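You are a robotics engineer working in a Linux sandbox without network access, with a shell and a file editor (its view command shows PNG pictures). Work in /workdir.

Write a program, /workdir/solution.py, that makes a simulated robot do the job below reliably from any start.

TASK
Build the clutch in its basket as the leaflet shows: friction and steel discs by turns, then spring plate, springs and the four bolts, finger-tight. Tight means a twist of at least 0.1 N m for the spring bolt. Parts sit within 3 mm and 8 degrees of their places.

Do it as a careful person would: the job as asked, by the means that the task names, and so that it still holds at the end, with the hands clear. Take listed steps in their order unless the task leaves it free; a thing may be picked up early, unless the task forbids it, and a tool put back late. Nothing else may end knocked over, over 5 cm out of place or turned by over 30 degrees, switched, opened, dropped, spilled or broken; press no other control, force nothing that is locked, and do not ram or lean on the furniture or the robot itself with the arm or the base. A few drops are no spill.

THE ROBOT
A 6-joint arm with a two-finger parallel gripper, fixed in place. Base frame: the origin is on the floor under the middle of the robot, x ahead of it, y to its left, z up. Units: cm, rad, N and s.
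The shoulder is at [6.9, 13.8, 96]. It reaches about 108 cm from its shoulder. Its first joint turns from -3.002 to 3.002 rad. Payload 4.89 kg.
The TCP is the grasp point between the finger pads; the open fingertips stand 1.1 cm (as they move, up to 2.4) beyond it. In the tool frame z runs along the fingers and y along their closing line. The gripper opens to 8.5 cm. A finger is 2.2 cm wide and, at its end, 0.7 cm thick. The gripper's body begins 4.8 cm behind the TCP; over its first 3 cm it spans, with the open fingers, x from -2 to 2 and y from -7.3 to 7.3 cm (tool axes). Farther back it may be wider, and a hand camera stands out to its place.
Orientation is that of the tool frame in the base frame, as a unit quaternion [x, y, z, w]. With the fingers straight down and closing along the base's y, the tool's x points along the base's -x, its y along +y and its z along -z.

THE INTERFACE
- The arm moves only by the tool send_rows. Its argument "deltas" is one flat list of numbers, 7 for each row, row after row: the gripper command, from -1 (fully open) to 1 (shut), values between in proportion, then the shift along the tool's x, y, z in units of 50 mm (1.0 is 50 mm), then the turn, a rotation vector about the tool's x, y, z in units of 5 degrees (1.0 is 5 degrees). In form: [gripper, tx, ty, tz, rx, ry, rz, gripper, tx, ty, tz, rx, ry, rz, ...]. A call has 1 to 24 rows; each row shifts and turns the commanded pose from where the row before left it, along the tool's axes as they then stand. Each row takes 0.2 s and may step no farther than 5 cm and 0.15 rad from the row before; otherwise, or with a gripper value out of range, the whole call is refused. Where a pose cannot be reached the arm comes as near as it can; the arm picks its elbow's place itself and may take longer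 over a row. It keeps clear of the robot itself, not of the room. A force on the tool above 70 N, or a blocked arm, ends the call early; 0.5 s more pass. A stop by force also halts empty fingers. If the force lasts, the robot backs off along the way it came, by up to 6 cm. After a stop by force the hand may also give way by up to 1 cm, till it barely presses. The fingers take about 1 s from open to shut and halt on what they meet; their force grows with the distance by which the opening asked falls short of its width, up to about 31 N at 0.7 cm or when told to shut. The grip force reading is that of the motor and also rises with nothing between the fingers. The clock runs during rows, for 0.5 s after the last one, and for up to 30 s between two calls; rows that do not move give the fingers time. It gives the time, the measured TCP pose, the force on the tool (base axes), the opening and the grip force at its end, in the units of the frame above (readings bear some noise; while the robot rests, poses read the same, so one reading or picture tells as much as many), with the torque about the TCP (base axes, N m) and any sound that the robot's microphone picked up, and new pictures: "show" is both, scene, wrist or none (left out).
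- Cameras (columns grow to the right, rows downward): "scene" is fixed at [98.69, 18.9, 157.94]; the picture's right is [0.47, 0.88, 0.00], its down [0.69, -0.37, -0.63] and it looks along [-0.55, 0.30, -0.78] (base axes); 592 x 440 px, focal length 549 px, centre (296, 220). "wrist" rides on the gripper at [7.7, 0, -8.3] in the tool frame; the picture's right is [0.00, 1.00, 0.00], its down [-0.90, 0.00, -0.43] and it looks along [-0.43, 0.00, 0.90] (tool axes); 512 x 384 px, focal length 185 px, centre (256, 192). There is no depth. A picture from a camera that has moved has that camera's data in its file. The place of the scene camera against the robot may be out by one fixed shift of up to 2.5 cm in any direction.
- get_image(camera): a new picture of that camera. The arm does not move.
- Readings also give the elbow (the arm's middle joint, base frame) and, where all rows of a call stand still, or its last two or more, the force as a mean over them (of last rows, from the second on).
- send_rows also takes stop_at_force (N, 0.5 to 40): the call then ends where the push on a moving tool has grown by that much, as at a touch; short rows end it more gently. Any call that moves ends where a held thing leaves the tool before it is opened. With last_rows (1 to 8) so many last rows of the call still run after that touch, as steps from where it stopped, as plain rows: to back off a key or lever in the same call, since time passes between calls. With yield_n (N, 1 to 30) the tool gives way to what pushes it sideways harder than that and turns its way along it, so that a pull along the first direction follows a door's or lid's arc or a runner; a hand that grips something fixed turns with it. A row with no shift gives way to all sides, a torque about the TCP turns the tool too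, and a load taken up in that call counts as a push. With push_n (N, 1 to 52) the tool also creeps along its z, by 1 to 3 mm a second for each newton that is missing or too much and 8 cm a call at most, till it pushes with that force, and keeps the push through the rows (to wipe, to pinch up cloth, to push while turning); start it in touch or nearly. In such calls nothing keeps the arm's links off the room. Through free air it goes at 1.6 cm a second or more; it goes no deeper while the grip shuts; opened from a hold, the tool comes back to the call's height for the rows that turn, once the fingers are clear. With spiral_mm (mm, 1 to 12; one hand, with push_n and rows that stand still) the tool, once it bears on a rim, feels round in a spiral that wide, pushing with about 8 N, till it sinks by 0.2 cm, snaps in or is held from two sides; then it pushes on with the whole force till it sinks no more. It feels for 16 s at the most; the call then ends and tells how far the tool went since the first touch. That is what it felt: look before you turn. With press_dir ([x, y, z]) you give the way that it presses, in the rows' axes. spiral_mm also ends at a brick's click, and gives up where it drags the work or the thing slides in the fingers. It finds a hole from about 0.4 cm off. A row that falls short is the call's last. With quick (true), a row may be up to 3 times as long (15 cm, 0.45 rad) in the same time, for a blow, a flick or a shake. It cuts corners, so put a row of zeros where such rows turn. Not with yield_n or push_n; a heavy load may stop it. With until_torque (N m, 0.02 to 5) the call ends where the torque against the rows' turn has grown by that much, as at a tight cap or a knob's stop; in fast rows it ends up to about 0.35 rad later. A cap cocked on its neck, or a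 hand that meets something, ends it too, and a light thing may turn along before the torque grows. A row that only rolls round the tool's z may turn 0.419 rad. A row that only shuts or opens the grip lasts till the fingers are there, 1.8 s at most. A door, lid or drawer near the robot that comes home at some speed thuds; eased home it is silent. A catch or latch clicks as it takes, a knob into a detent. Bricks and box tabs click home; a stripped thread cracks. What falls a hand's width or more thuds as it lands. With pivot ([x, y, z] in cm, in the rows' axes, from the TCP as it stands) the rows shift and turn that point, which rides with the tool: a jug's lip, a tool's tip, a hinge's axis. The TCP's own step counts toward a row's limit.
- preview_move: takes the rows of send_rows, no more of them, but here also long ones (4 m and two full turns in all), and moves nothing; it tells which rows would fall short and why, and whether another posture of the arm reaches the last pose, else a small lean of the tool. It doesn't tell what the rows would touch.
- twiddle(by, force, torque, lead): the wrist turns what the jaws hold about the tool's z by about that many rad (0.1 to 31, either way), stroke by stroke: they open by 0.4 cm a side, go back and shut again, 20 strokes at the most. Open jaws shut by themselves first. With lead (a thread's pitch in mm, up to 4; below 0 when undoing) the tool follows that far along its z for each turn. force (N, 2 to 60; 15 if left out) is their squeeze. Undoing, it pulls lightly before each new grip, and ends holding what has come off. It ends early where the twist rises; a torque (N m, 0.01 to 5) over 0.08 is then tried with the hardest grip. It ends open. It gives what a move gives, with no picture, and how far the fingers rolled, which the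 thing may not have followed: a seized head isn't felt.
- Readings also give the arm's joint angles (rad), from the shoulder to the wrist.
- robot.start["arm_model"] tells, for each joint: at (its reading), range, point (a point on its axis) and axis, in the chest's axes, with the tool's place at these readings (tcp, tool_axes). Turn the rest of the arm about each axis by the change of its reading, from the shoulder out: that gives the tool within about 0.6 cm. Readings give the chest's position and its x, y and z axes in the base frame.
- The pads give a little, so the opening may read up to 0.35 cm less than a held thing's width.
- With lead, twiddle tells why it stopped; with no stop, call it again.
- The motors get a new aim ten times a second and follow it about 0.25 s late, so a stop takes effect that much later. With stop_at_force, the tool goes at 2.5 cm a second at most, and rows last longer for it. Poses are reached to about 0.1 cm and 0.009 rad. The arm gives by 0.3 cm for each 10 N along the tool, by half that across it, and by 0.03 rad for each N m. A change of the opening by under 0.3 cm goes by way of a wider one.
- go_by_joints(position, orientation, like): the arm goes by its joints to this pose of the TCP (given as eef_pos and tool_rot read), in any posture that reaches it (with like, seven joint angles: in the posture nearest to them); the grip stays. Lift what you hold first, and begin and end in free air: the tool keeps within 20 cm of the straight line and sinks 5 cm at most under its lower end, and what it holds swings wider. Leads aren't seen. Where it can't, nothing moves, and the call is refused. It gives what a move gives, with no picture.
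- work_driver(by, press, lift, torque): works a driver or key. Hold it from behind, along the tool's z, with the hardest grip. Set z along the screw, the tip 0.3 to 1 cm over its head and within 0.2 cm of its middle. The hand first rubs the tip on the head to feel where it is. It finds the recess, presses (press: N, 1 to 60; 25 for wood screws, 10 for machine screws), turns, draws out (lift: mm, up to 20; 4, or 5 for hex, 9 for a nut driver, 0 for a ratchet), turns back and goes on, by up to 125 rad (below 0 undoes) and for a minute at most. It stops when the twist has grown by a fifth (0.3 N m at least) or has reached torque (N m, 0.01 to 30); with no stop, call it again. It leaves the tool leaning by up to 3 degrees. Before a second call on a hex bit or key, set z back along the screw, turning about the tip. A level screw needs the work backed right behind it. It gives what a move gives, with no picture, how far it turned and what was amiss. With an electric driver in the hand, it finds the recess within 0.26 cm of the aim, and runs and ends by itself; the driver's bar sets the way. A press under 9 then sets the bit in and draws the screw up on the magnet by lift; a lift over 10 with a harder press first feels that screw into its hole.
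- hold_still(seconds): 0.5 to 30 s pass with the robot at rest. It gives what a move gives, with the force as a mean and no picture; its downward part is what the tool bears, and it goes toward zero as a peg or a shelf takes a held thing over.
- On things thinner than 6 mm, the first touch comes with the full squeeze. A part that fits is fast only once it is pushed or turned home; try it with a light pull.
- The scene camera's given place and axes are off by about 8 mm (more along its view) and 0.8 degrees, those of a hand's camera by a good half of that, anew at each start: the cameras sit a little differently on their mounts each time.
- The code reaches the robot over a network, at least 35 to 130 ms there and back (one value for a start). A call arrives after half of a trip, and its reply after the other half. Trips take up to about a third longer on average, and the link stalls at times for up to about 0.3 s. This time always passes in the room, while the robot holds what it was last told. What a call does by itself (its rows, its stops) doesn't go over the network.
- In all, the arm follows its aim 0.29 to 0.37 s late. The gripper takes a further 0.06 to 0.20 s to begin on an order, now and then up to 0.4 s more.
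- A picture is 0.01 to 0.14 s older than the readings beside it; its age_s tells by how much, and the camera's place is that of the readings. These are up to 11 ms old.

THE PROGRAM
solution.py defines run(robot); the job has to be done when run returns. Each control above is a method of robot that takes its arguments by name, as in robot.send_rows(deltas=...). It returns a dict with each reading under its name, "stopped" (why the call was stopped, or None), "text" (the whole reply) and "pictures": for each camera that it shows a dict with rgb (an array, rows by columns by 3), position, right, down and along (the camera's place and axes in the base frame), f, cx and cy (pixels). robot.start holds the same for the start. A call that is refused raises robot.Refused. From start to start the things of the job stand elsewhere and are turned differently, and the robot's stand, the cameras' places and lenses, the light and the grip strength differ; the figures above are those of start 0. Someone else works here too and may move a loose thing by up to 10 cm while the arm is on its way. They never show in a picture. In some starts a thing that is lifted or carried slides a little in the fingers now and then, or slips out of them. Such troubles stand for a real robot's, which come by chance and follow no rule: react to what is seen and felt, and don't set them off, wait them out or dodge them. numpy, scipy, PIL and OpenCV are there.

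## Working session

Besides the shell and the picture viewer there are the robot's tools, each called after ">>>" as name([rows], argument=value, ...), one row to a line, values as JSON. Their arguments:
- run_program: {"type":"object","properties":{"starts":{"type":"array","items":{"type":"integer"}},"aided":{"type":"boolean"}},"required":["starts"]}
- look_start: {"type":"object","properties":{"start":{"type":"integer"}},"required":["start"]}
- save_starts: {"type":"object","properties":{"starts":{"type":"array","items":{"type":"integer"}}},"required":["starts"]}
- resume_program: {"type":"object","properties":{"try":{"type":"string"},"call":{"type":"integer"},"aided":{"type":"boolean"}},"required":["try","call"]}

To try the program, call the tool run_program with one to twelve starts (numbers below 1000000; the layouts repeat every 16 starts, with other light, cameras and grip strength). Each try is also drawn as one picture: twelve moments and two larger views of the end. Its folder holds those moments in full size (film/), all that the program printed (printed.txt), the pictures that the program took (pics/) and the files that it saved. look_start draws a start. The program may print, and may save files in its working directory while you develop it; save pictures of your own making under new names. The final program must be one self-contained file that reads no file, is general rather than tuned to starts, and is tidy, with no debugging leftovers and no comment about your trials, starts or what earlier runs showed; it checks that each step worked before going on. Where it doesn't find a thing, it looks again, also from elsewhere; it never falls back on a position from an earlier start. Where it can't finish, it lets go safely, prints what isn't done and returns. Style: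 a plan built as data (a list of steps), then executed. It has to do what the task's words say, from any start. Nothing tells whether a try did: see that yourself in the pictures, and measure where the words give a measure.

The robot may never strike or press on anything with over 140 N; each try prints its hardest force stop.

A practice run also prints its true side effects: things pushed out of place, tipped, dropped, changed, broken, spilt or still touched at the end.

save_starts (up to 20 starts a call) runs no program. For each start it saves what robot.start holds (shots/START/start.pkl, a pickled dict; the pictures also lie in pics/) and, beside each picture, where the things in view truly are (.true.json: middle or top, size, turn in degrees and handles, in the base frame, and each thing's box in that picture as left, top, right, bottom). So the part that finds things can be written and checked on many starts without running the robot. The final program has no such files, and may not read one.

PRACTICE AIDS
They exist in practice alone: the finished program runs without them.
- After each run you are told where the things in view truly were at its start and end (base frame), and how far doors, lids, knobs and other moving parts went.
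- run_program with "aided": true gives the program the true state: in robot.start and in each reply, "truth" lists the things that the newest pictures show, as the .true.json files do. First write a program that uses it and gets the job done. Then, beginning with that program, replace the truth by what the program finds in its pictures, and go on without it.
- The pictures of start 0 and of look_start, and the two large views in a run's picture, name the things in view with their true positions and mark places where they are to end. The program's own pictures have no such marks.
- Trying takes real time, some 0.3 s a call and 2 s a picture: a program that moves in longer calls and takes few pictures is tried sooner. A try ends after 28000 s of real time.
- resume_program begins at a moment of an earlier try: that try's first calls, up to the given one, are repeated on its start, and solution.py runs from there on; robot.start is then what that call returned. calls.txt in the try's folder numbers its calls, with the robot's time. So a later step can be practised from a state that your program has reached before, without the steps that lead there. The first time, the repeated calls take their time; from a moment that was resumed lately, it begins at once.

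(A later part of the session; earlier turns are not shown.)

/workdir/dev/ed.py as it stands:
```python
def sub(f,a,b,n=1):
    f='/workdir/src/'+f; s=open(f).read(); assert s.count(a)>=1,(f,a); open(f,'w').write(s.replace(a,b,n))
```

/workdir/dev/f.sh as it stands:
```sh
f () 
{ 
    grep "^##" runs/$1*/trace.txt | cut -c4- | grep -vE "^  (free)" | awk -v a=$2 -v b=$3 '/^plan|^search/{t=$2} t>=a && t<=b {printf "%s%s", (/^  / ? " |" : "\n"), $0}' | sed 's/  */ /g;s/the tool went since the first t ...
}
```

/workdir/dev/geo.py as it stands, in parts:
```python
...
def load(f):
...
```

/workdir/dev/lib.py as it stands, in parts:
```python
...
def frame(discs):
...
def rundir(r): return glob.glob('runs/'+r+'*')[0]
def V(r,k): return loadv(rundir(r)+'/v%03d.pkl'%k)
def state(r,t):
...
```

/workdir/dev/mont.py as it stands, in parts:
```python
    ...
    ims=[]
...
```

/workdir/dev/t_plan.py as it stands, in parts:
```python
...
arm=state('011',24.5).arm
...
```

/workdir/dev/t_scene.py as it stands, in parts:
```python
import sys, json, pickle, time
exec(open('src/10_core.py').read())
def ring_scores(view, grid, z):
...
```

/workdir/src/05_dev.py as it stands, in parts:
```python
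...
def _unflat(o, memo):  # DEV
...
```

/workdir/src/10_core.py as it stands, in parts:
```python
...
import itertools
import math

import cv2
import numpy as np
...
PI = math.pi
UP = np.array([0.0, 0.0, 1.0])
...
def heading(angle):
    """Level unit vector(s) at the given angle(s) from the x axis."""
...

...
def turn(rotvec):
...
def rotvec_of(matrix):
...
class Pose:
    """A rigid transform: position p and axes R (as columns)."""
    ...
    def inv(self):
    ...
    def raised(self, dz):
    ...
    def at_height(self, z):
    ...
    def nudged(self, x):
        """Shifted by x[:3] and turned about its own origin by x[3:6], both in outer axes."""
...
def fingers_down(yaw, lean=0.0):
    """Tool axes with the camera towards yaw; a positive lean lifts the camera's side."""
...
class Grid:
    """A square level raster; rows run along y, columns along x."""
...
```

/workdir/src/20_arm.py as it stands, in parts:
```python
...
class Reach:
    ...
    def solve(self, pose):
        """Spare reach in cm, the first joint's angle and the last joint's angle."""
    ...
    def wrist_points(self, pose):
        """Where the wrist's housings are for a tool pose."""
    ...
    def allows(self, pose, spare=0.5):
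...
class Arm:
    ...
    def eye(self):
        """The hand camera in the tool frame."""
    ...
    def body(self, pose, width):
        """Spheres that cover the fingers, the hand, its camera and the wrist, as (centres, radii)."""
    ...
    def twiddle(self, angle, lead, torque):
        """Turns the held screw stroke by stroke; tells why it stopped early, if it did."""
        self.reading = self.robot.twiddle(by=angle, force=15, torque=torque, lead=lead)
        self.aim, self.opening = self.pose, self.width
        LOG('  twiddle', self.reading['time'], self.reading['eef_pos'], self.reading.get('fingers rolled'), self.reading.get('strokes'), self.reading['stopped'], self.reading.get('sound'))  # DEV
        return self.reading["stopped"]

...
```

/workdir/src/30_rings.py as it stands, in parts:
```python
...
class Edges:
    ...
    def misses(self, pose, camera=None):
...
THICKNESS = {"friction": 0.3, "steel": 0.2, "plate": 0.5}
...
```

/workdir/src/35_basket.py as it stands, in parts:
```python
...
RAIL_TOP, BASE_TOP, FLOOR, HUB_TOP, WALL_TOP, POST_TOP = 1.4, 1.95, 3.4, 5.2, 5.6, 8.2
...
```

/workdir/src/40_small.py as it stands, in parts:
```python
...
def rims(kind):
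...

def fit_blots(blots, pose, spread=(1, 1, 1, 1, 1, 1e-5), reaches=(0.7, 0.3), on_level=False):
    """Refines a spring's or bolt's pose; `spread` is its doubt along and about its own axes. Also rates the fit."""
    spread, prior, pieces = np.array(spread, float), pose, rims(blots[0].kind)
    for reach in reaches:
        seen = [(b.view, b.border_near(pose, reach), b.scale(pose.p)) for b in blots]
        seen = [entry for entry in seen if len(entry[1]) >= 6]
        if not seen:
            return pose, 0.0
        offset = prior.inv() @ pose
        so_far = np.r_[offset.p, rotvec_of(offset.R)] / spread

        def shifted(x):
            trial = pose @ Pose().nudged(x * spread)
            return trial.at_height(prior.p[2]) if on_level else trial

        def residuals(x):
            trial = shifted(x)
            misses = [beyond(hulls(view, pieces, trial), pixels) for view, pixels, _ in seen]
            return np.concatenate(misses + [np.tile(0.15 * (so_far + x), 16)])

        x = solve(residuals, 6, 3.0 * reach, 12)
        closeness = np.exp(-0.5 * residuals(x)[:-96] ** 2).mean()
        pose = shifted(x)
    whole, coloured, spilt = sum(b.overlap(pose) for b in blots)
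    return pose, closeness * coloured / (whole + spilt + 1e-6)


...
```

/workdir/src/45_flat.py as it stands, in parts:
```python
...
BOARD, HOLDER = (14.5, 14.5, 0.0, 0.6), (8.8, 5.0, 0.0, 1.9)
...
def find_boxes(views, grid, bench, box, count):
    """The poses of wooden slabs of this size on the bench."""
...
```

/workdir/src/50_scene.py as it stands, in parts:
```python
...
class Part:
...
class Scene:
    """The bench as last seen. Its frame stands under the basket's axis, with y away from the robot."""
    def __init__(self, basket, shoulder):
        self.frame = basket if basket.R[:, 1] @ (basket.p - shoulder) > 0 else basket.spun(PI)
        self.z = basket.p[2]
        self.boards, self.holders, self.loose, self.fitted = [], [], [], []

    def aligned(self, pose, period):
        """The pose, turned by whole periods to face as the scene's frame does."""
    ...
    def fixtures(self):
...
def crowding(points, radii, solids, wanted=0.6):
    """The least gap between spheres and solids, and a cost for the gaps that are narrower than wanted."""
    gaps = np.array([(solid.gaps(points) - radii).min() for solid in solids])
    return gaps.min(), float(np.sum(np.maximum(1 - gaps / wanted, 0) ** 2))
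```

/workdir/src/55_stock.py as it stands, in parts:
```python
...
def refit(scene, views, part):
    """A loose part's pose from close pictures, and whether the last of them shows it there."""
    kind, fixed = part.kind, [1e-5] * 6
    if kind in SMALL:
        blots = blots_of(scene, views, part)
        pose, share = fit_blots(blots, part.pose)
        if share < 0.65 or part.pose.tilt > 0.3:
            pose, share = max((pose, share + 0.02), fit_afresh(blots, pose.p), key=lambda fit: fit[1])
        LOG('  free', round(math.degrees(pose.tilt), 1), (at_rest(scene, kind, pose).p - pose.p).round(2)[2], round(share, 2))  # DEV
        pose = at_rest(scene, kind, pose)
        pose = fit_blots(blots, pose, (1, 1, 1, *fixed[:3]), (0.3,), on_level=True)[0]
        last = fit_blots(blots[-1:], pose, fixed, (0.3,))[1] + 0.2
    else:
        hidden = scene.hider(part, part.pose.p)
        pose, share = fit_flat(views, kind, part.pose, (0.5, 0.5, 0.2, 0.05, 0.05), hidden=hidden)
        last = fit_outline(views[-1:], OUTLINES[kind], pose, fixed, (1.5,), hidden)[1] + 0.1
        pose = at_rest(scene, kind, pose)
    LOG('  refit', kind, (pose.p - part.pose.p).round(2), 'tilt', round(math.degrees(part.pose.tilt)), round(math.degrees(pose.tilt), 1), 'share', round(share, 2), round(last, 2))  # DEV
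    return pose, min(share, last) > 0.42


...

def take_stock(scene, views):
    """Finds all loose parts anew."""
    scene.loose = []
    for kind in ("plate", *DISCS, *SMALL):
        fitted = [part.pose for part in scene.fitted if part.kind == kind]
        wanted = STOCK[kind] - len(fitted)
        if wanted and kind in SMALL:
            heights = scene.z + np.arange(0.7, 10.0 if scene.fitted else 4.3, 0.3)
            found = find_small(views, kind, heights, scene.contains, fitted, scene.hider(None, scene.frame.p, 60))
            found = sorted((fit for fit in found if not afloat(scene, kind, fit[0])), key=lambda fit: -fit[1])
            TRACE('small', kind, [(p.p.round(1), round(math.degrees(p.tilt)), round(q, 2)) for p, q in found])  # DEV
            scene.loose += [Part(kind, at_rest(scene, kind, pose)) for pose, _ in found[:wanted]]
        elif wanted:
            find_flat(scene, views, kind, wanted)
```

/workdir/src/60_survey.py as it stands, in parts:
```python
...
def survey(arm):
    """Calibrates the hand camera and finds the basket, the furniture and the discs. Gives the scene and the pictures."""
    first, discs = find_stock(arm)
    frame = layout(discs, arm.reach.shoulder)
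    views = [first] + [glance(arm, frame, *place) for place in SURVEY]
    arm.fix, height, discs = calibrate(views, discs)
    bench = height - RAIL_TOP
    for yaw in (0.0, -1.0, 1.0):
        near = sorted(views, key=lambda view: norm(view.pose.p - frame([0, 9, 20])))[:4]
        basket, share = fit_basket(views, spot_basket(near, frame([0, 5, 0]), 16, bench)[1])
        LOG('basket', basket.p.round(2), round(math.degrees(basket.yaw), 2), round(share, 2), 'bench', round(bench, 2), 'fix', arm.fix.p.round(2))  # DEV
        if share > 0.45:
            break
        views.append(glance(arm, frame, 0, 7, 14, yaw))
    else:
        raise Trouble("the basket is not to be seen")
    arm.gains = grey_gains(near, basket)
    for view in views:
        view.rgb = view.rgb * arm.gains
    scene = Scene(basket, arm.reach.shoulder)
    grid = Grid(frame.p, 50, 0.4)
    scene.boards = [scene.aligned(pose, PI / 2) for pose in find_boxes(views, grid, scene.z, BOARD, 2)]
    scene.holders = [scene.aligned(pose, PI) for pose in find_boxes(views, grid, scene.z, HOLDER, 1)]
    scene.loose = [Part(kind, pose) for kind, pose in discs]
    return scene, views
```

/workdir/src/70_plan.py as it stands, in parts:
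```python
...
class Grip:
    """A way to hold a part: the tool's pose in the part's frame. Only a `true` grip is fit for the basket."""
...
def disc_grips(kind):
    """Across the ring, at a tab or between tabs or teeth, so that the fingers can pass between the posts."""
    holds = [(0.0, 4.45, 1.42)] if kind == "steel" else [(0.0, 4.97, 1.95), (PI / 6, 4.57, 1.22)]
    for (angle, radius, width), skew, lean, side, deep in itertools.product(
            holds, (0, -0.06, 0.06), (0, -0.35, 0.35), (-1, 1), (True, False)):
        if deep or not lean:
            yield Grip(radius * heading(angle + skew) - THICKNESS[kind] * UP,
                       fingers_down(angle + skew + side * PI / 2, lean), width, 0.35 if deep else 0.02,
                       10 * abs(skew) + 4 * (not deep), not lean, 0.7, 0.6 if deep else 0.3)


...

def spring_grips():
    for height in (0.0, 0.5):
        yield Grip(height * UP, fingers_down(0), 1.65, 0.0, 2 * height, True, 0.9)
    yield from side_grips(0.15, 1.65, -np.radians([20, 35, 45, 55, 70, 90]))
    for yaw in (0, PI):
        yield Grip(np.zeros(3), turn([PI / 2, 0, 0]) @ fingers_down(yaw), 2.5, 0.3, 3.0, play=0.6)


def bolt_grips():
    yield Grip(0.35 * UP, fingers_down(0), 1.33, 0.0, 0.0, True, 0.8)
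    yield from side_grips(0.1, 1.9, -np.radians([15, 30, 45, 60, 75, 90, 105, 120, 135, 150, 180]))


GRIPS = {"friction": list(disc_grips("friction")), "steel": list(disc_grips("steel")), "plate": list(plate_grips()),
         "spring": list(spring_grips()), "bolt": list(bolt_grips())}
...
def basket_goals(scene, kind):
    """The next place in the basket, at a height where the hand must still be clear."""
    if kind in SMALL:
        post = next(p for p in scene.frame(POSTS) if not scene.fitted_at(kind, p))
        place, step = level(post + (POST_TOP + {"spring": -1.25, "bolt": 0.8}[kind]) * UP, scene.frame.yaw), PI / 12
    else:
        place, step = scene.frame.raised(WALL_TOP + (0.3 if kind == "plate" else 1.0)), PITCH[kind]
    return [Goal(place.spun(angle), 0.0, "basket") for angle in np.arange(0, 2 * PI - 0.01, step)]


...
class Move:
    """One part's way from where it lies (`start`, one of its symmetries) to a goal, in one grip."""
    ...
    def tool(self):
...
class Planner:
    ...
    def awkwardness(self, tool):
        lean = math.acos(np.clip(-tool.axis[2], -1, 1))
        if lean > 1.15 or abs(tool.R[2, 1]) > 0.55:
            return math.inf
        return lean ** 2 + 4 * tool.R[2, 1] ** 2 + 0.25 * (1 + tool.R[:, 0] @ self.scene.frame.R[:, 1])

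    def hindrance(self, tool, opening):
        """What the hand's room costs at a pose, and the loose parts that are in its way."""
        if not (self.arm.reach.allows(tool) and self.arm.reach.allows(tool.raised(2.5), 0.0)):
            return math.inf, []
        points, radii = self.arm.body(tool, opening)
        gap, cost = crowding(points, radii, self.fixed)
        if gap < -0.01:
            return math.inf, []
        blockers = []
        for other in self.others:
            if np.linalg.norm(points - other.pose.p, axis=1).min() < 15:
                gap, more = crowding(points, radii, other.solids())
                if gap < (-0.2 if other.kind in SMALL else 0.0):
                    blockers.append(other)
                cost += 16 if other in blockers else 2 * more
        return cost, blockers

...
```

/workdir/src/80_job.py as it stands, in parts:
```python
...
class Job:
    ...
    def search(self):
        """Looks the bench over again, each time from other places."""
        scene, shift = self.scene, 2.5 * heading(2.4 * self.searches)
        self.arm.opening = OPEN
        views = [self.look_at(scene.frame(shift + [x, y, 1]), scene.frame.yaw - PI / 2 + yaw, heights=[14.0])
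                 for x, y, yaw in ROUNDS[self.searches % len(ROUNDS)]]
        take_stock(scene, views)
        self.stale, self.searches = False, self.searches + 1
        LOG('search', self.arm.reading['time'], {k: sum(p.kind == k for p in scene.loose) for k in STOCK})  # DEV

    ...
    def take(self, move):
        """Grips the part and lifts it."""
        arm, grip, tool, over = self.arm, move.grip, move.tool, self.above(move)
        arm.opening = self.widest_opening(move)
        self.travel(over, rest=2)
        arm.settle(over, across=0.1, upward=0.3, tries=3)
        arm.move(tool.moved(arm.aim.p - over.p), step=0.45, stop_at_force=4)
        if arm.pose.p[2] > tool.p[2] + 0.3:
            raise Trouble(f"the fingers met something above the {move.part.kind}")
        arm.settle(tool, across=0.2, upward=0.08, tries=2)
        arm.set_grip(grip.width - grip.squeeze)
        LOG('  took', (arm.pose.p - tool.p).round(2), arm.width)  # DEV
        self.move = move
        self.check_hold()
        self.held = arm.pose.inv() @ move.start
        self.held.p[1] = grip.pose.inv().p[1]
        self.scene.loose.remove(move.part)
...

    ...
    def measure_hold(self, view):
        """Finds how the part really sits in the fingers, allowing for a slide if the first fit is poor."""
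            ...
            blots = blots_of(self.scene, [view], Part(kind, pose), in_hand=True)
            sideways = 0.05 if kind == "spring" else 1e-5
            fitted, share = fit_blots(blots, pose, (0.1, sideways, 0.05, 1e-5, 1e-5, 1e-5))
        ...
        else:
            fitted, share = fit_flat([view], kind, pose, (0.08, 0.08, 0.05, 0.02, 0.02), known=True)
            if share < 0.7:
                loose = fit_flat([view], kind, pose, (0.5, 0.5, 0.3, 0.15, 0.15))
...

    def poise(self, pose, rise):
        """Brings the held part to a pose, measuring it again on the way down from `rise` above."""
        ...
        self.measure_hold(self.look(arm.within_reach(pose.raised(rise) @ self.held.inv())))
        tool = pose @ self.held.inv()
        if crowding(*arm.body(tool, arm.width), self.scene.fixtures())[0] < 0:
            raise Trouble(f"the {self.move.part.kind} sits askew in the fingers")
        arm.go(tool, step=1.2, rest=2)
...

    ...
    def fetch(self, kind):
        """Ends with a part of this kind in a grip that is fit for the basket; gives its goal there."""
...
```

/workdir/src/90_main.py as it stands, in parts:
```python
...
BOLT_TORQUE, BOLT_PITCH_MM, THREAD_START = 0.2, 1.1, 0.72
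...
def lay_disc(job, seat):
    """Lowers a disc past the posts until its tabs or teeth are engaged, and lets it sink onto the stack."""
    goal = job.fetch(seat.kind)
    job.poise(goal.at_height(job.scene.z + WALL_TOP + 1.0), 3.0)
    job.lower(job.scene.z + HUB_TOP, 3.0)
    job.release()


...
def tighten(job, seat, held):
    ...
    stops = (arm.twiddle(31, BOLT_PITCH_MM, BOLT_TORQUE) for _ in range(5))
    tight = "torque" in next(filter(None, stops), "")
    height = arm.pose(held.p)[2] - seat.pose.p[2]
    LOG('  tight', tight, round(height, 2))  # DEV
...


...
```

```bash
cd /workdir && . dev/f.sh; f 016_start42 440 560 300 | grep -v "| refit[^|]*$"; grep -E " (485|487)\.[0-9]" runs/016_start42/calls.txt | cut -c1-300; cat > /tmp/a.py <<'E'
exec(open('dev/lib.py').read())
v=V('016_start42',58); job=state('016_start42',470)
print(v.tool.p, v.tool.R.round(2), job.arm.reach.solve(v.tool), job.arm.reach.wrist_points(v.tool).round(1))
d=pickle.load(open('shots/10/start.pkl','rb')); print(d['arm_model']['range'], d['arm_model']['at'], d['arm_model']['point'], d['arm_model']['axis'])
E
python3 /tmp/a.py; ls runs/016_start42/film | head -20
```

```text
plan 469.9 spring [ 5. -8.7 1.2] rest 11.5 w 1.65 lean 20 20 tilt 0 [] | took [0.12 0.1 0.08] 1.67 | in hand [ 0.01 0.04 -0.04] [ 0. 6.9 -0. ] 0.93 1.67
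trouble: the arm was stopped: fell short | looks 0.0 36
search 530.1 {'friction': 0, 'steel': 0, 'plate': 0, 'spring': 4, 'bolt': 4}
192 485.7 s send_rows
193 487.0 s send_rows
[62.75 63.3  81.74] [[-0.02 -1.    0.  ]
 [-0.94  0.01 -0.34]
 [ 0.34 -0.01 -0.94]] (0.313096582903583, 0.7531690664980433, -0.7706603356525303) [[ 62.7  71.6 104.5]
 [ 55.7  65.  106.9]
 [ 64.8  55.2 106.9]]
[[-2.96706, 2.96706], [-1.65806, 1.95477], [0.0, 0.0], [0.03491, 2.86234], [-1.15192, 4.76475], [-2.96706, 2.96706], [-3.05433, 3.05433]] [0.03264, 0.12758, 0.0, 1.50988, 1.63764, 1.57045, 0.03316] [[6.0, 0.0, 0.0], [5.55, 13.79, 0.0], [5.55, 13.79, 0.0], [11.38, 0.88, 42.15], [50.47, 2.15, 39.55], [50.06, 14.84, 39.55], [60.06, 15.17, 29.55]] [[0.0, 0.0, 1.0], [-0.0326, 0.9995, 0.0], [0.0, 0.0, 0.0], [-0.0326, 0.9995, 0.0], [0.0326, -0.9995, 0.0], [-0.9995, -0.0326, -0.0003], [0.0003, 0.0004, -1.0]]
00_0s.png
01_61s.png
02_104s.png
03_152s.png
04_219s.png
05_327s.png
06_458s.png
07_678s.png
08_975s.png
09_1164s.png
10_1386s.png
11_1581s.png
```

```bash
cd /workdir && python3 - <<'E'
exec(open('dev/ed.py').read())
# planner margins and memory of failed picks
sub('50_scene.py','''np.sum(np.maximum(1 - gaps / wanted, 0) ** 2))''','''np.sum(np.maximum(1 - gaps / wanted, 0) ** 2 + 5 * np.maximum(1 - 2 * gaps / wanted, 0) ** 2))''')
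sub('50_scene.py','''        self.boards, self.holders, self.loose, self.fitted = [], [], [], []
''','''        self.boards, self.holders, self.loose, self.fitted = [], [], [], []
        self.misses = []  # tool poses at which a grip has failed
''')
sub('70_plan.py','''        return lean ** 2 + 4 * tool.R[2, 1] ** 2 + 0.25 * (1 + tool.R[:, 0] @ self.scene.frame.R[:, 1])
''','''        cost = lean ** 2 + 4 * tool.R[2, 1] ** 2 + 0.25 * (1 + tool.R[:, 0] @ self.scene.frame.R[:, 1])
        for miss in self.scene.misses:
            apart = np.r_[(tool.p - miss.p) / 0.6, (tool.axis - miss.axis) / 0.3, np.cross(tool.R[:, 1], miss.R[:, 1]) / 0.3]
            cost += 8 * math.exp(-apart @ apart)
        return cost
''')
sub('70_plan.py','''        blockers = []
        for other in self.others:''','''        cost, blockers = cost + 2 * max(0.0, 1 - self.arm.reach.solve(tool)[0] / 5), []
        for other in self.others:''')
sub('70_plan.py','''    for (angle, radius, width), skew, lean, side, deep in itertools.product(
            holds, (0, -0.06, 0.06), (0, -0.35, 0.35), (-1, 1), (True, False)):
        if deep or not lean:
            yield Grip(radius * heading(angle + skew) - THICKNESS[kind] * UP,
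                       fingers_down(angle + skew + side * PI / 2, lean), width, 0.35 if deep else 0.02,
                       10 * abs(skew) + 4 * (not deep), not lean, 0.7, 0.6 if deep else 0.3)
''','''    stances = [(0, 0.55, 0.0), (0, 0.35, 1.5), (0, 0.02, 5.0), (-0.35, 0.35, 0.0), (0.35, 0.35, 0.0)]
    for (angle, radius, width), (lean, depth, cost), skew, side in itertools.product(
            holds, stances, (0, -0.06, 0.06), (-1, 1)):
        yield Grip(radius * heading(angle + skew) - THICKNESS[kind] * UP,
                   fingers_down(angle + skew + side * PI / 2, lean), width, depth,
                   cost + 10 * abs(skew), not lean, 0.7, 0.6 if depth > 0.1 else 0.3)
''')
sub('70_plan.py','''    for height in (0.0, 0.5):
        yield Grip(height * UP, fingers_down(0), 1.65, 0.0, 2 * height, True, 0.9)
''','''    for height, aside in itertools.product((0.0, 0.5), (0.0, -0.45, 0.45)):
        yield Grip(np.array([aside, 0, height]), fingers_down(0), 1.65, 0.0, 2 * (height + abs(aside)), True, 0.9)
''')
sub('70_plan.py','''    for yaw in (0, PI):
        yield Grip(np.zeros(3), turn([PI / 2, 0, 0]) @ fingers_down(yaw), 2.5, 0.3, 3.0, play=0.6)
''','''    yield from end_grips(0.0, 2.5)
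''')
sub('70_plan.py','''def spring_grips():''','''def end_grips(middle, length):
    """From end to end of a lying part."""
    for yaw, aside in itertools.product((0, PI), (0, -0.55, 0.55)):
        axes = turn([PI / 2, 0, 0]) @ fingers_down(yaw)
        yield Grip(middle * UP + aside * axes[:, 0], axes, length, 0.3, 3.0 + abs(aside), play=0.6)


def spring_grips():''')
sub('70_plan.py','''120, 135, 150, 180]))
''','''120, 135, 150, 180]))
    yield from end_grips(-0.05, 2.3)
''')
sub('70_plan.py','(0.3 if kind == "plate" else 1.0)','(0.3 if kind == "plate" else 1.45)')
sub('90_main.py','''    goal = job.fetch(seat.kind)
    job.poise(goal.at_height(job.scene.z + WALL_TOP + 1.0), 3.0)
''','''    job.poise(job.fetch(seat.kind), 2.7)
''')
# in-hand measurement
sub('40_small.py','''reaches=(0.7, 0.3), on_level=False):
    """Refines a spring's or bolt's pose; `spread` is its doubt along and about its own axes. Also rates the fit."""
    spread, prior, pieces = np.array(spread, float), pose, rims(blots[0].kind)
''','''reaches=(0.7, 0.3), axes=None):
    """Refines a spring's or bolt's pose; `spread` is its doubt along and about the axes. Also rates the fit."""
    spread, prior, pieces = np.array(spread, float), pose, rims(blots[0].kind)
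    axes = np.kron(np.eye(2), pose.R if axes is None else axes)
''')
sub('40_small.py','''        offset = prior.inv() @ pose
        so_far = np.r_[offset.p, rotvec_of(offset.R)] / spread

        def shifted(x):
            trial = pose @ Pose().nudged(x * spread)
            return trial.at_height(prior.p[2]) if on_level else trial

        def residuals(x):
            trial = shifted(x)
            misses''','''
        def residuals(x):
            trial = prior.nudged(axes @ ((so_far + x) * spread))
            misses''')
sub('40_small.py','''    for reach in reaches:
        seen = [(b.view''','''    so_far = np.zeros(6)
    for reach in reaches:
        seen = [(b.view''')
sub('40_small.py','''        pose = shifted(x)
''','''        so_far = so_far + x
        pose = prior.nudged(axes @ (so_far * spread))
''')
sub('55_stock.py','''(1, 1, 1, *fixed[:3]), (0.3,), on_level=True)''','''(1, 1, *fixed[:4]), (0.3,), np.eye(3))''')
s=open('src/80_job.py').read()
a=s.index('            sideways = 0.05'); b=s.index('        else:\n            fitted, share = fit_flat')
s=s[:a]+'''            blots[0].free = cv2.erode(blots[0].free, np.ones((3, 5), np.uint8))
            fitted, share = fit_blots(blots, pose, (0.1, 1e-5, 1e-5, 1e-5, 1e-5, 1e-5), axes=view.tool.R)
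            if share < 0.55:
                loose = fit_blots(blots, pose, (0.2, 1e-5, 1e-5, 1e-5, 0.15, 1e-5), axes=view.tool.R)
                fitted, share = loose if loose[1] > share + 0.2 else (fitted, share)
'''+s[b:]
open('src/80_job.py','w').write(s)
sub('80_job.py','''        tool = pose @ self.held.inv()
        if crowding(*arm.body(tool, arm.width), self.scene.fixtures())[0] < 0:
            raise''','''        tools = [pose.raised(more) @ self.held.inv() for more in (0.0, 0.25, 0.5)]
        tool = next((t for t in tools if crowding(*arm.body(t, arm.width), self.scene.fixtures())[0] > 0.1), None)
        if not tool or not arm.reach.allows(tool, 0.2):
            raise''')
sub('80_job.py','''        if arm.pose.p[2] > tool.p[2] + 0.3:
''','''        if arm.pose.p[2] > tool.p[2] + 0.3:
            self.scene.misses.append(tool)
''')
sub('80_job.py','''        take_stock(scene, views)
''','''        find_furniture(scene, views)
        take_stock(scene, views)
''')
sub('60_survey.py','''    grid = Grid(frame.p, 50, 0.4)
    scene.boards = [scene.aligned(pose, PI / 2) for pose in find_boxes(views, grid, scene.z, BOARD, 2)]
    scene.holders = [scene.aligned(pose, PI) for pose in find_boxes(views, grid, scene.z, HOLDER, 1)]
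    scene.loose = [Part(kind, pose) for kind, pose in discs]
''','')
sub('60_survey.py','''finds the basket, the furniture and the discs. Gives''','''finds the basket. Gives''')
sub('60_survey.py','''    scene = Scene(basket, arm.reach.shoulder)
    return scene, views''','''    return Scene(basket, arm.reach.shoulder), views''')
sub('55_stock.py','''def take_stock(scene, views):
    """Finds all loose parts anew."""
''','''def find_furniture(scene, views):
    """Finds the boards and the holder, keeping what was known if the pictures show fewer."""
    grid = Grid(scene.frame([0, -8, 0]), 50, 0.4)
    for known, box, count, period in ((scene.boards, BOARD, 2, PI / 2), (scene.holders, HOLDER, 1, PI)):
        found = find_boxes(views, grid, scene.z, box, count)
        if len(found) >= len(known):
            known[:] = [scene.aligned(pose, period) for pose in found]


def take_stock(scene, views):
    """Finds all that stands on the bench anew."""
    find_furniture(scene, views)
''')
sub('80_job.py','''        find_furniture(scene, views)
''','')
sub('20_arm.py','''tells why it stopped early, if it did."""
        self.reading = self.robot.twiddle''','''tells why it stopped early, if it did."""
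        self.reading = self.robot.twiddle''')
sub('90_main.py','''    tight = "torque" in next(filter(None, stops), "")
''','''    stop = next(filter(None, stops), "")
    tight = "torque" in stop or any(float(twist) > 0.7 * BOLT_TORQUE for twist in re.findall(r"([\\d.]+) N m", stop))
''')
sub('10_core.py','import math\n','import math\nimport re\n')
E
cat > /tmp/a.py <<'E'
exec(open('dev/lib.py').read())
LOG=lambda *a: print(*a,end=' |')
for r,ks in [('015_start4',(96,101,106,82,87,91)),('015_start5',(66,71,76,89)),('015_start2',(87,92,109)),('016_start32',None),('016_start39',None),('016_start40',None)]:
    L=open(rundir(r)+'/trace.txt').read().splitlines()
    for i,l in enumerate(L):
        if 'in hand' in l and abs(float(l.split()[-1])-1.3)<0.15 and L[i-1].startswith('picture'):
            k,t=int(L[i-1].split()[1]),float(L[i-1].split()[2])
            if t<480: continue
            fs=[f for f in glob.glob(rundir(r)+'/state_*.pkl') if float(f[-11:-4])<t]; job=_unflat(pickle.load(open(max(fs),'rb')),{})
            if len(job.scene.fitted)<12: continue
            v=V(r,k); g=GRIPS['bolt'][0]; job.held=g.pose.inv(); job.move=Move(Part('bolt',Pose()),None,g,None,0,[]); job.arm.reading={'gripper_width':v.width}
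            print(r,k,' '.join(l.split()[3:7]),'->',end='')
            try: job.measure_hold(v)
            except Trouble as e: print(e,end='')
            print()
E
python3 /tmp/a.py; cat dev/t_plan.py
```

```text
015_start4 96 [ 0.11 0.16 -0.09] ->  in hand [ 0.17  0.   -0.  ] [-0.  0.  0.] 0.62 1.43 |
015_start4 101 [ 0.03 0.21 -0.07] ->  in hand [ 0.06  0.   -0.  ] [-0.  0.  0.] 0.58 1.37 |
015_start4 106 [ 0.05 0.33 -0.03] ->  in hand [-0.06  0.    0.  ] [-0. -0. -0.] 0.8 1.2 |
015_start5 66 [ 0.16 -0.23 -0.06] ->  in hand [ 0.22 -0.   -0.  ] [ 0. -0. -0.] 0.52 1.36 |
015_start5 71 [-0.09 -0.24 -0.02] [ ->  in hand [-0.1 -0.  -0. ] [-0.  0. -0.] 0.75 1.19 |
015_start5 76 [ 0.1 -0.48 -0.03] ->  in hand [-0.09 -0.    0.  ] [ 0. -0. -0.] 0.4 1.22 |
015_start5 89 [-0.03 -0.2 -0.03] [ ->  in hand [ 0.04 -0.   -0.  ] [ 0. -0.  0.] 0.48 1.38 |
015_start2 82 [ 0.01 -0.1 -0.07] ->  in hand [ 0.1 -0.  -0. ] [ 0.  0. -0.] 0.8 1.37 |
015_start2 87 [-0.02 -0.17 -0.04] [0. ->  in hand [ 0.05 -0.   -0.  ] [-0.  0. -0.] 0.75 1.17 |
015_start2 92 [ 0.06 0.09 -0.03] ->  in hand [ 0.13 -0.   -0.  ] [0. 0. 0.] 0.93 1.38 |
015_start2 109 [ 0.09 -0.13 -0.05] ->  in hand [ 0.09 -0.   -0.  ] [ 0.  0. -0.] 0.82 1.36 |
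016_start32 182 [-0.7 0. -0.94] [-0. ->  in hand [-0.22  0.   -0.  ] [-0.  23.7  0. ] 0.66 1.39 |
016_start39 78 [-0.01 -0. -0.11] [ ->  in hand [-0.05 -0.   -0.  ] [ 0.  0. -0.] 0.68 1.4 |
016_start39 83 [-0.46 -0. -0.82] [0. ->  in hand [-0.11 -0.   -0.  ] [ 0.  19.9 -0. ] 0.88 1.37 |
016_start39 100 [-0.4 -0. -0.68] [0. ->  in hand [ 0.05  0.   -0.  ] [-0.  0.  0.] 0.6 1.3 |
016_start39 114 [-0. -0. -0.1] [0. ->  in hand [ 0.08  0.   -0.  ] [-0.  0.  0.] 0.72 1.35 |
016_start39 138 [ 0.02 -0. -0.02] ->  in hand [ 0.02  0.   -0.  ] [-0.  0.  0.] 0.88 1.35 |
016_start39 175 [ 0.16 -0. -0.04] ->  in hand [ 0.09 -0.   -0.  ] [0. 0. 0.] 0.88 1.36 |
016_start40 93 [-0.02 -0. -0.18] [ ->  in hand [ 0.02 -0.   -0.  ] [-0.  0. -0.] 0.73 1.39 |
016_start40 98 [ 0.02 0. -0.15] ->  in hand [ 0.15  0.   -0.  ] [-0.  0.  0.] 0.64 1.36 |
016_start40 103 [ 0.03 0. -0.03] ->  in hand [ 0.04  0.   -0.  ] [-0.  0. -0.] 0.85 1.36 |
016_start40 117 [-1.14 0. -2.28] [-0. ->  in hand [ 0.13  0.   -0.  ] [-0.  0.  0.] 0.88 1.36 |
exec(open('dev/lib.py').read())
arm=state('011',24.5).arm
def show(m):
    if not m: return 'NONE'
    t=m.tool; g=m.goal.pose@m.grip.pose
    lean=lambda t:round(math.degrees(math.acos(-t.axis[2]))*(1 if t.R[2,0]>0 else -1))
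    return f"{m.goal.use} cost {m.cost:.1f} w {m.grip.width} gc {m.grip.cost:.1f} lean {lean(t)}/{lean(g)} goal tilt {math.degrees(m.goal.pose.tilt):.0f} blockers {[b.kind for b in m.blockers]}"
if __name__=='__main__':
  for s in [int(a) for a in sys.argv[1:]] or sorted(RUNS):
    sc=_unflat(pickle.load(open(f'dev/scene_{s}.pkl','rb')),{}); print('--',s, s%16)
    for p in list(sc.loose):
        t0=time.time()
        if p.kind in SMALL: sc.loose=[q for q in sc.loose if q.kind in SMALL]
        keep=list(sc.loose)
        if p.kind=='plate': sc.loose.remove(min((q for q in sc.loose if q.kind=='friction' and not lying_on(sc,q)),key=lambda q:norm(q.pose.p-sc.frame.p)))
        m=Planner(arm,sc,p).move(basket_goals(sc,p.kind)+rest_goals(arm,sc,p))
        sc.loose=keep
        if not m or m.cost>3 or m.blockers: print('  ',p.kind,sc.frame.inv()(p.pose.p).round(1),round(math.degrees(p.pose.tilt)),show(m),round(time.time()-t0,1))
```

```bash
cd /workdir && wc -l src/*.py && cat dev/build.py && cat dev/ed.py && cat dev/lib.py
```

```text
   31 src/05_dev.py
  192 src/10_core.py
   49 src/15_hand.py
  208 src/20_arm.py
  258 src/30_rings.py
   53 src/35_basket.py
  174 src/40_small.py
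   65 src/45_flat.py
  125 src/50_scene.py
  136 src/55_stock.py
   58 src/60_survey.py
  210 src/70_plan.py
  263 src/80_job.py
  171 src/90_main.py
 1993 total
"""build.py [main] [--resume run time] [--final]"""
import sys,glob,re
a=sys.argv[1:]
main=a[0] if a and not a[0].startswith('--') else None
fs=sorted(glob.glob('/workdir/src/*.py'))
if main: fs=[f for f in fs if '/9' not in f]+[main]
s=''.join(open(f).read() for f in fs)
if '--resume' in a:
    run,t=a[a.index('--resume')+1:][:2]; run=glob.glob('/workdir/runs/'+run+'*')[0]
    f=min(glob.glob(run+'/state_*.pkl'),key=lambda f:abs(float(f[-11:-4])-float(t))); t=float(f[-11:-4])
    s=s.replace('RESUME = None','RESUME = '+repr(open(f,'rb').read()))
    calls=[l.split() for l in open(run+'/calls.txt')]; c=min(calls,key=lambda c:abs(float(c[1])-t))
    print('resume',run.split('/')[-1],'call',c[0],c[1],'state',t)
if '--final' in a:
    s=''.join(l for l in s.splitlines(True) if not l.rstrip().endswith('# DEV'))
open('/workdir/solution.py','w').write(s); compile(s,'solution.py','exec'); print(len(s.splitlines()),'lines')
def sub(f,a,b,n=1):
    f='/workdir/src/'+f; s=open(f).read(); assert s.count(a)>=1,(f,a); open(f,'w').write(s.replace(a,b,n))
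import sys, glob, pickle, json, time, os
sys.path.insert(0, 'dev')
from mont import montage
def TRACE(*a): pass
def LOG(*a): print(*a)
def KEEP(*a): pass
def SAVE(*a): pass
exec(''.join(l for l in open('src/05_dev.py').read().split('def _flat')[1].join(['def _flat','']).split('def SAVE')[0]))
for _f in sorted(glob.glob('src/[1-8]*.py')): exec(compile(open(_f).read(), _f, 'exec'))
def loadv(f):
    d = pickle.load(open(f, 'rb'))
    v = View(d['picture'], Pose(*d['fix']), d['width']); v.tool = Pose(*d['tool']); v.truth = d['truth']; v.name = f; v.rgb = v.rgb * d.get('gains', 1); v.time = d['time']
    if 'hand_mask' in globals(): v.free = hand_mask(v)
    return v
def loadrun(r): return [loadv(f) for f in sorted(glob.glob(r + '/v*.pkl'))]
def bgr(im): return np.ascontiguousarray(np.clip(im, 0, 255).astype(np.uint8)[:, :, ::-1])
def truth(s): return json.load(open(f'shots/{s % 16}/pics/000_scene.true.json'))['things']
RUNS = {int(r.split('start')[1]): r for r in glob.glob('runs/00[78]_*')}
def survey(s):
    vs=loadrun(RUNS[s]); p,R,h,discs=pickle.load(open('dev/cals.pkl','rb'))[s]
    for v in vs: v.fix=Pose(p,R); v.free=hand_mask(v)
    return vs,h,[(k,Pose(p,R)) for k,p,R in discs]
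def frame(discs):
    F=np.mean([p.p for k,p in discs if k=='friction'],0); S=np.mean([p.p for k,p in discs if k=='steel'],0)
    C=(F+S)/2; u=unit((S-F)*[1,1,0]); n=np.cross(UP,u)
    if n@(C-[6,0,0])<0: n=-n
    return C,u,n
def draw(im,v,pts,col=(0,255,0),sc=1,off=(0,0)):
    for q in v.project(pts).reshape(-1,2):
        x,y=(q-off+0.5)*sc-0.5
        if -5<x<im.shape[1]+5 and -5<y<im.shape[0]+5: cv2.circle(im,(int(round(x*16)),int(round(y*16))),12,col,-1,cv2.LINE_AA,4)
def zoom(v,point,half=60,sc=4,pts=(),cols=((0,255,0),(0,0,255),(255,0,255),(255,255,0))):
    c=np.rint(v.project(point)).astype(int)
    im=cv2.copyMakeBorder(bgr(v.rgb),600,600,600,600,0); c=np.clip(c,-400,900)
    im=cv2.resize(im[c[1]-half+600:c[1]+half+600,c[0]-half+600:c[0]+half+600],None,fx=sc,fy=sc,interpolation=cv2.INTER_CUBIC)
    for p,col in zip(pts,cols): draw(im,v,p,col,sc,c-half)
    return im
def basket_of(s): return Pose(*pickle.load(open('dev/baskets.pkl','rb'))[s])
def survey2(s):
    vs,h,discs=survey(s); B=basket_of(s); g=grey_gains(vs,B)
    for v in vs: v.rgb=v.rgb*g
    return vs,h,discs,B
def taxis(t): return t['tilt']

def rundir(r): return glob.glob('runs/'+r+'*')[0]
def V(r,k): return loadv(rundir(r)+'/v%03d.pkl'%k)
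def state(r,t):
    f=min(glob.glob(rundir(r)+'/state_*.pkl'),key=lambda f:abs(float(f[-11:-4])-t)); return _unflat(pickle.load(open(f,'rb')),{})
```

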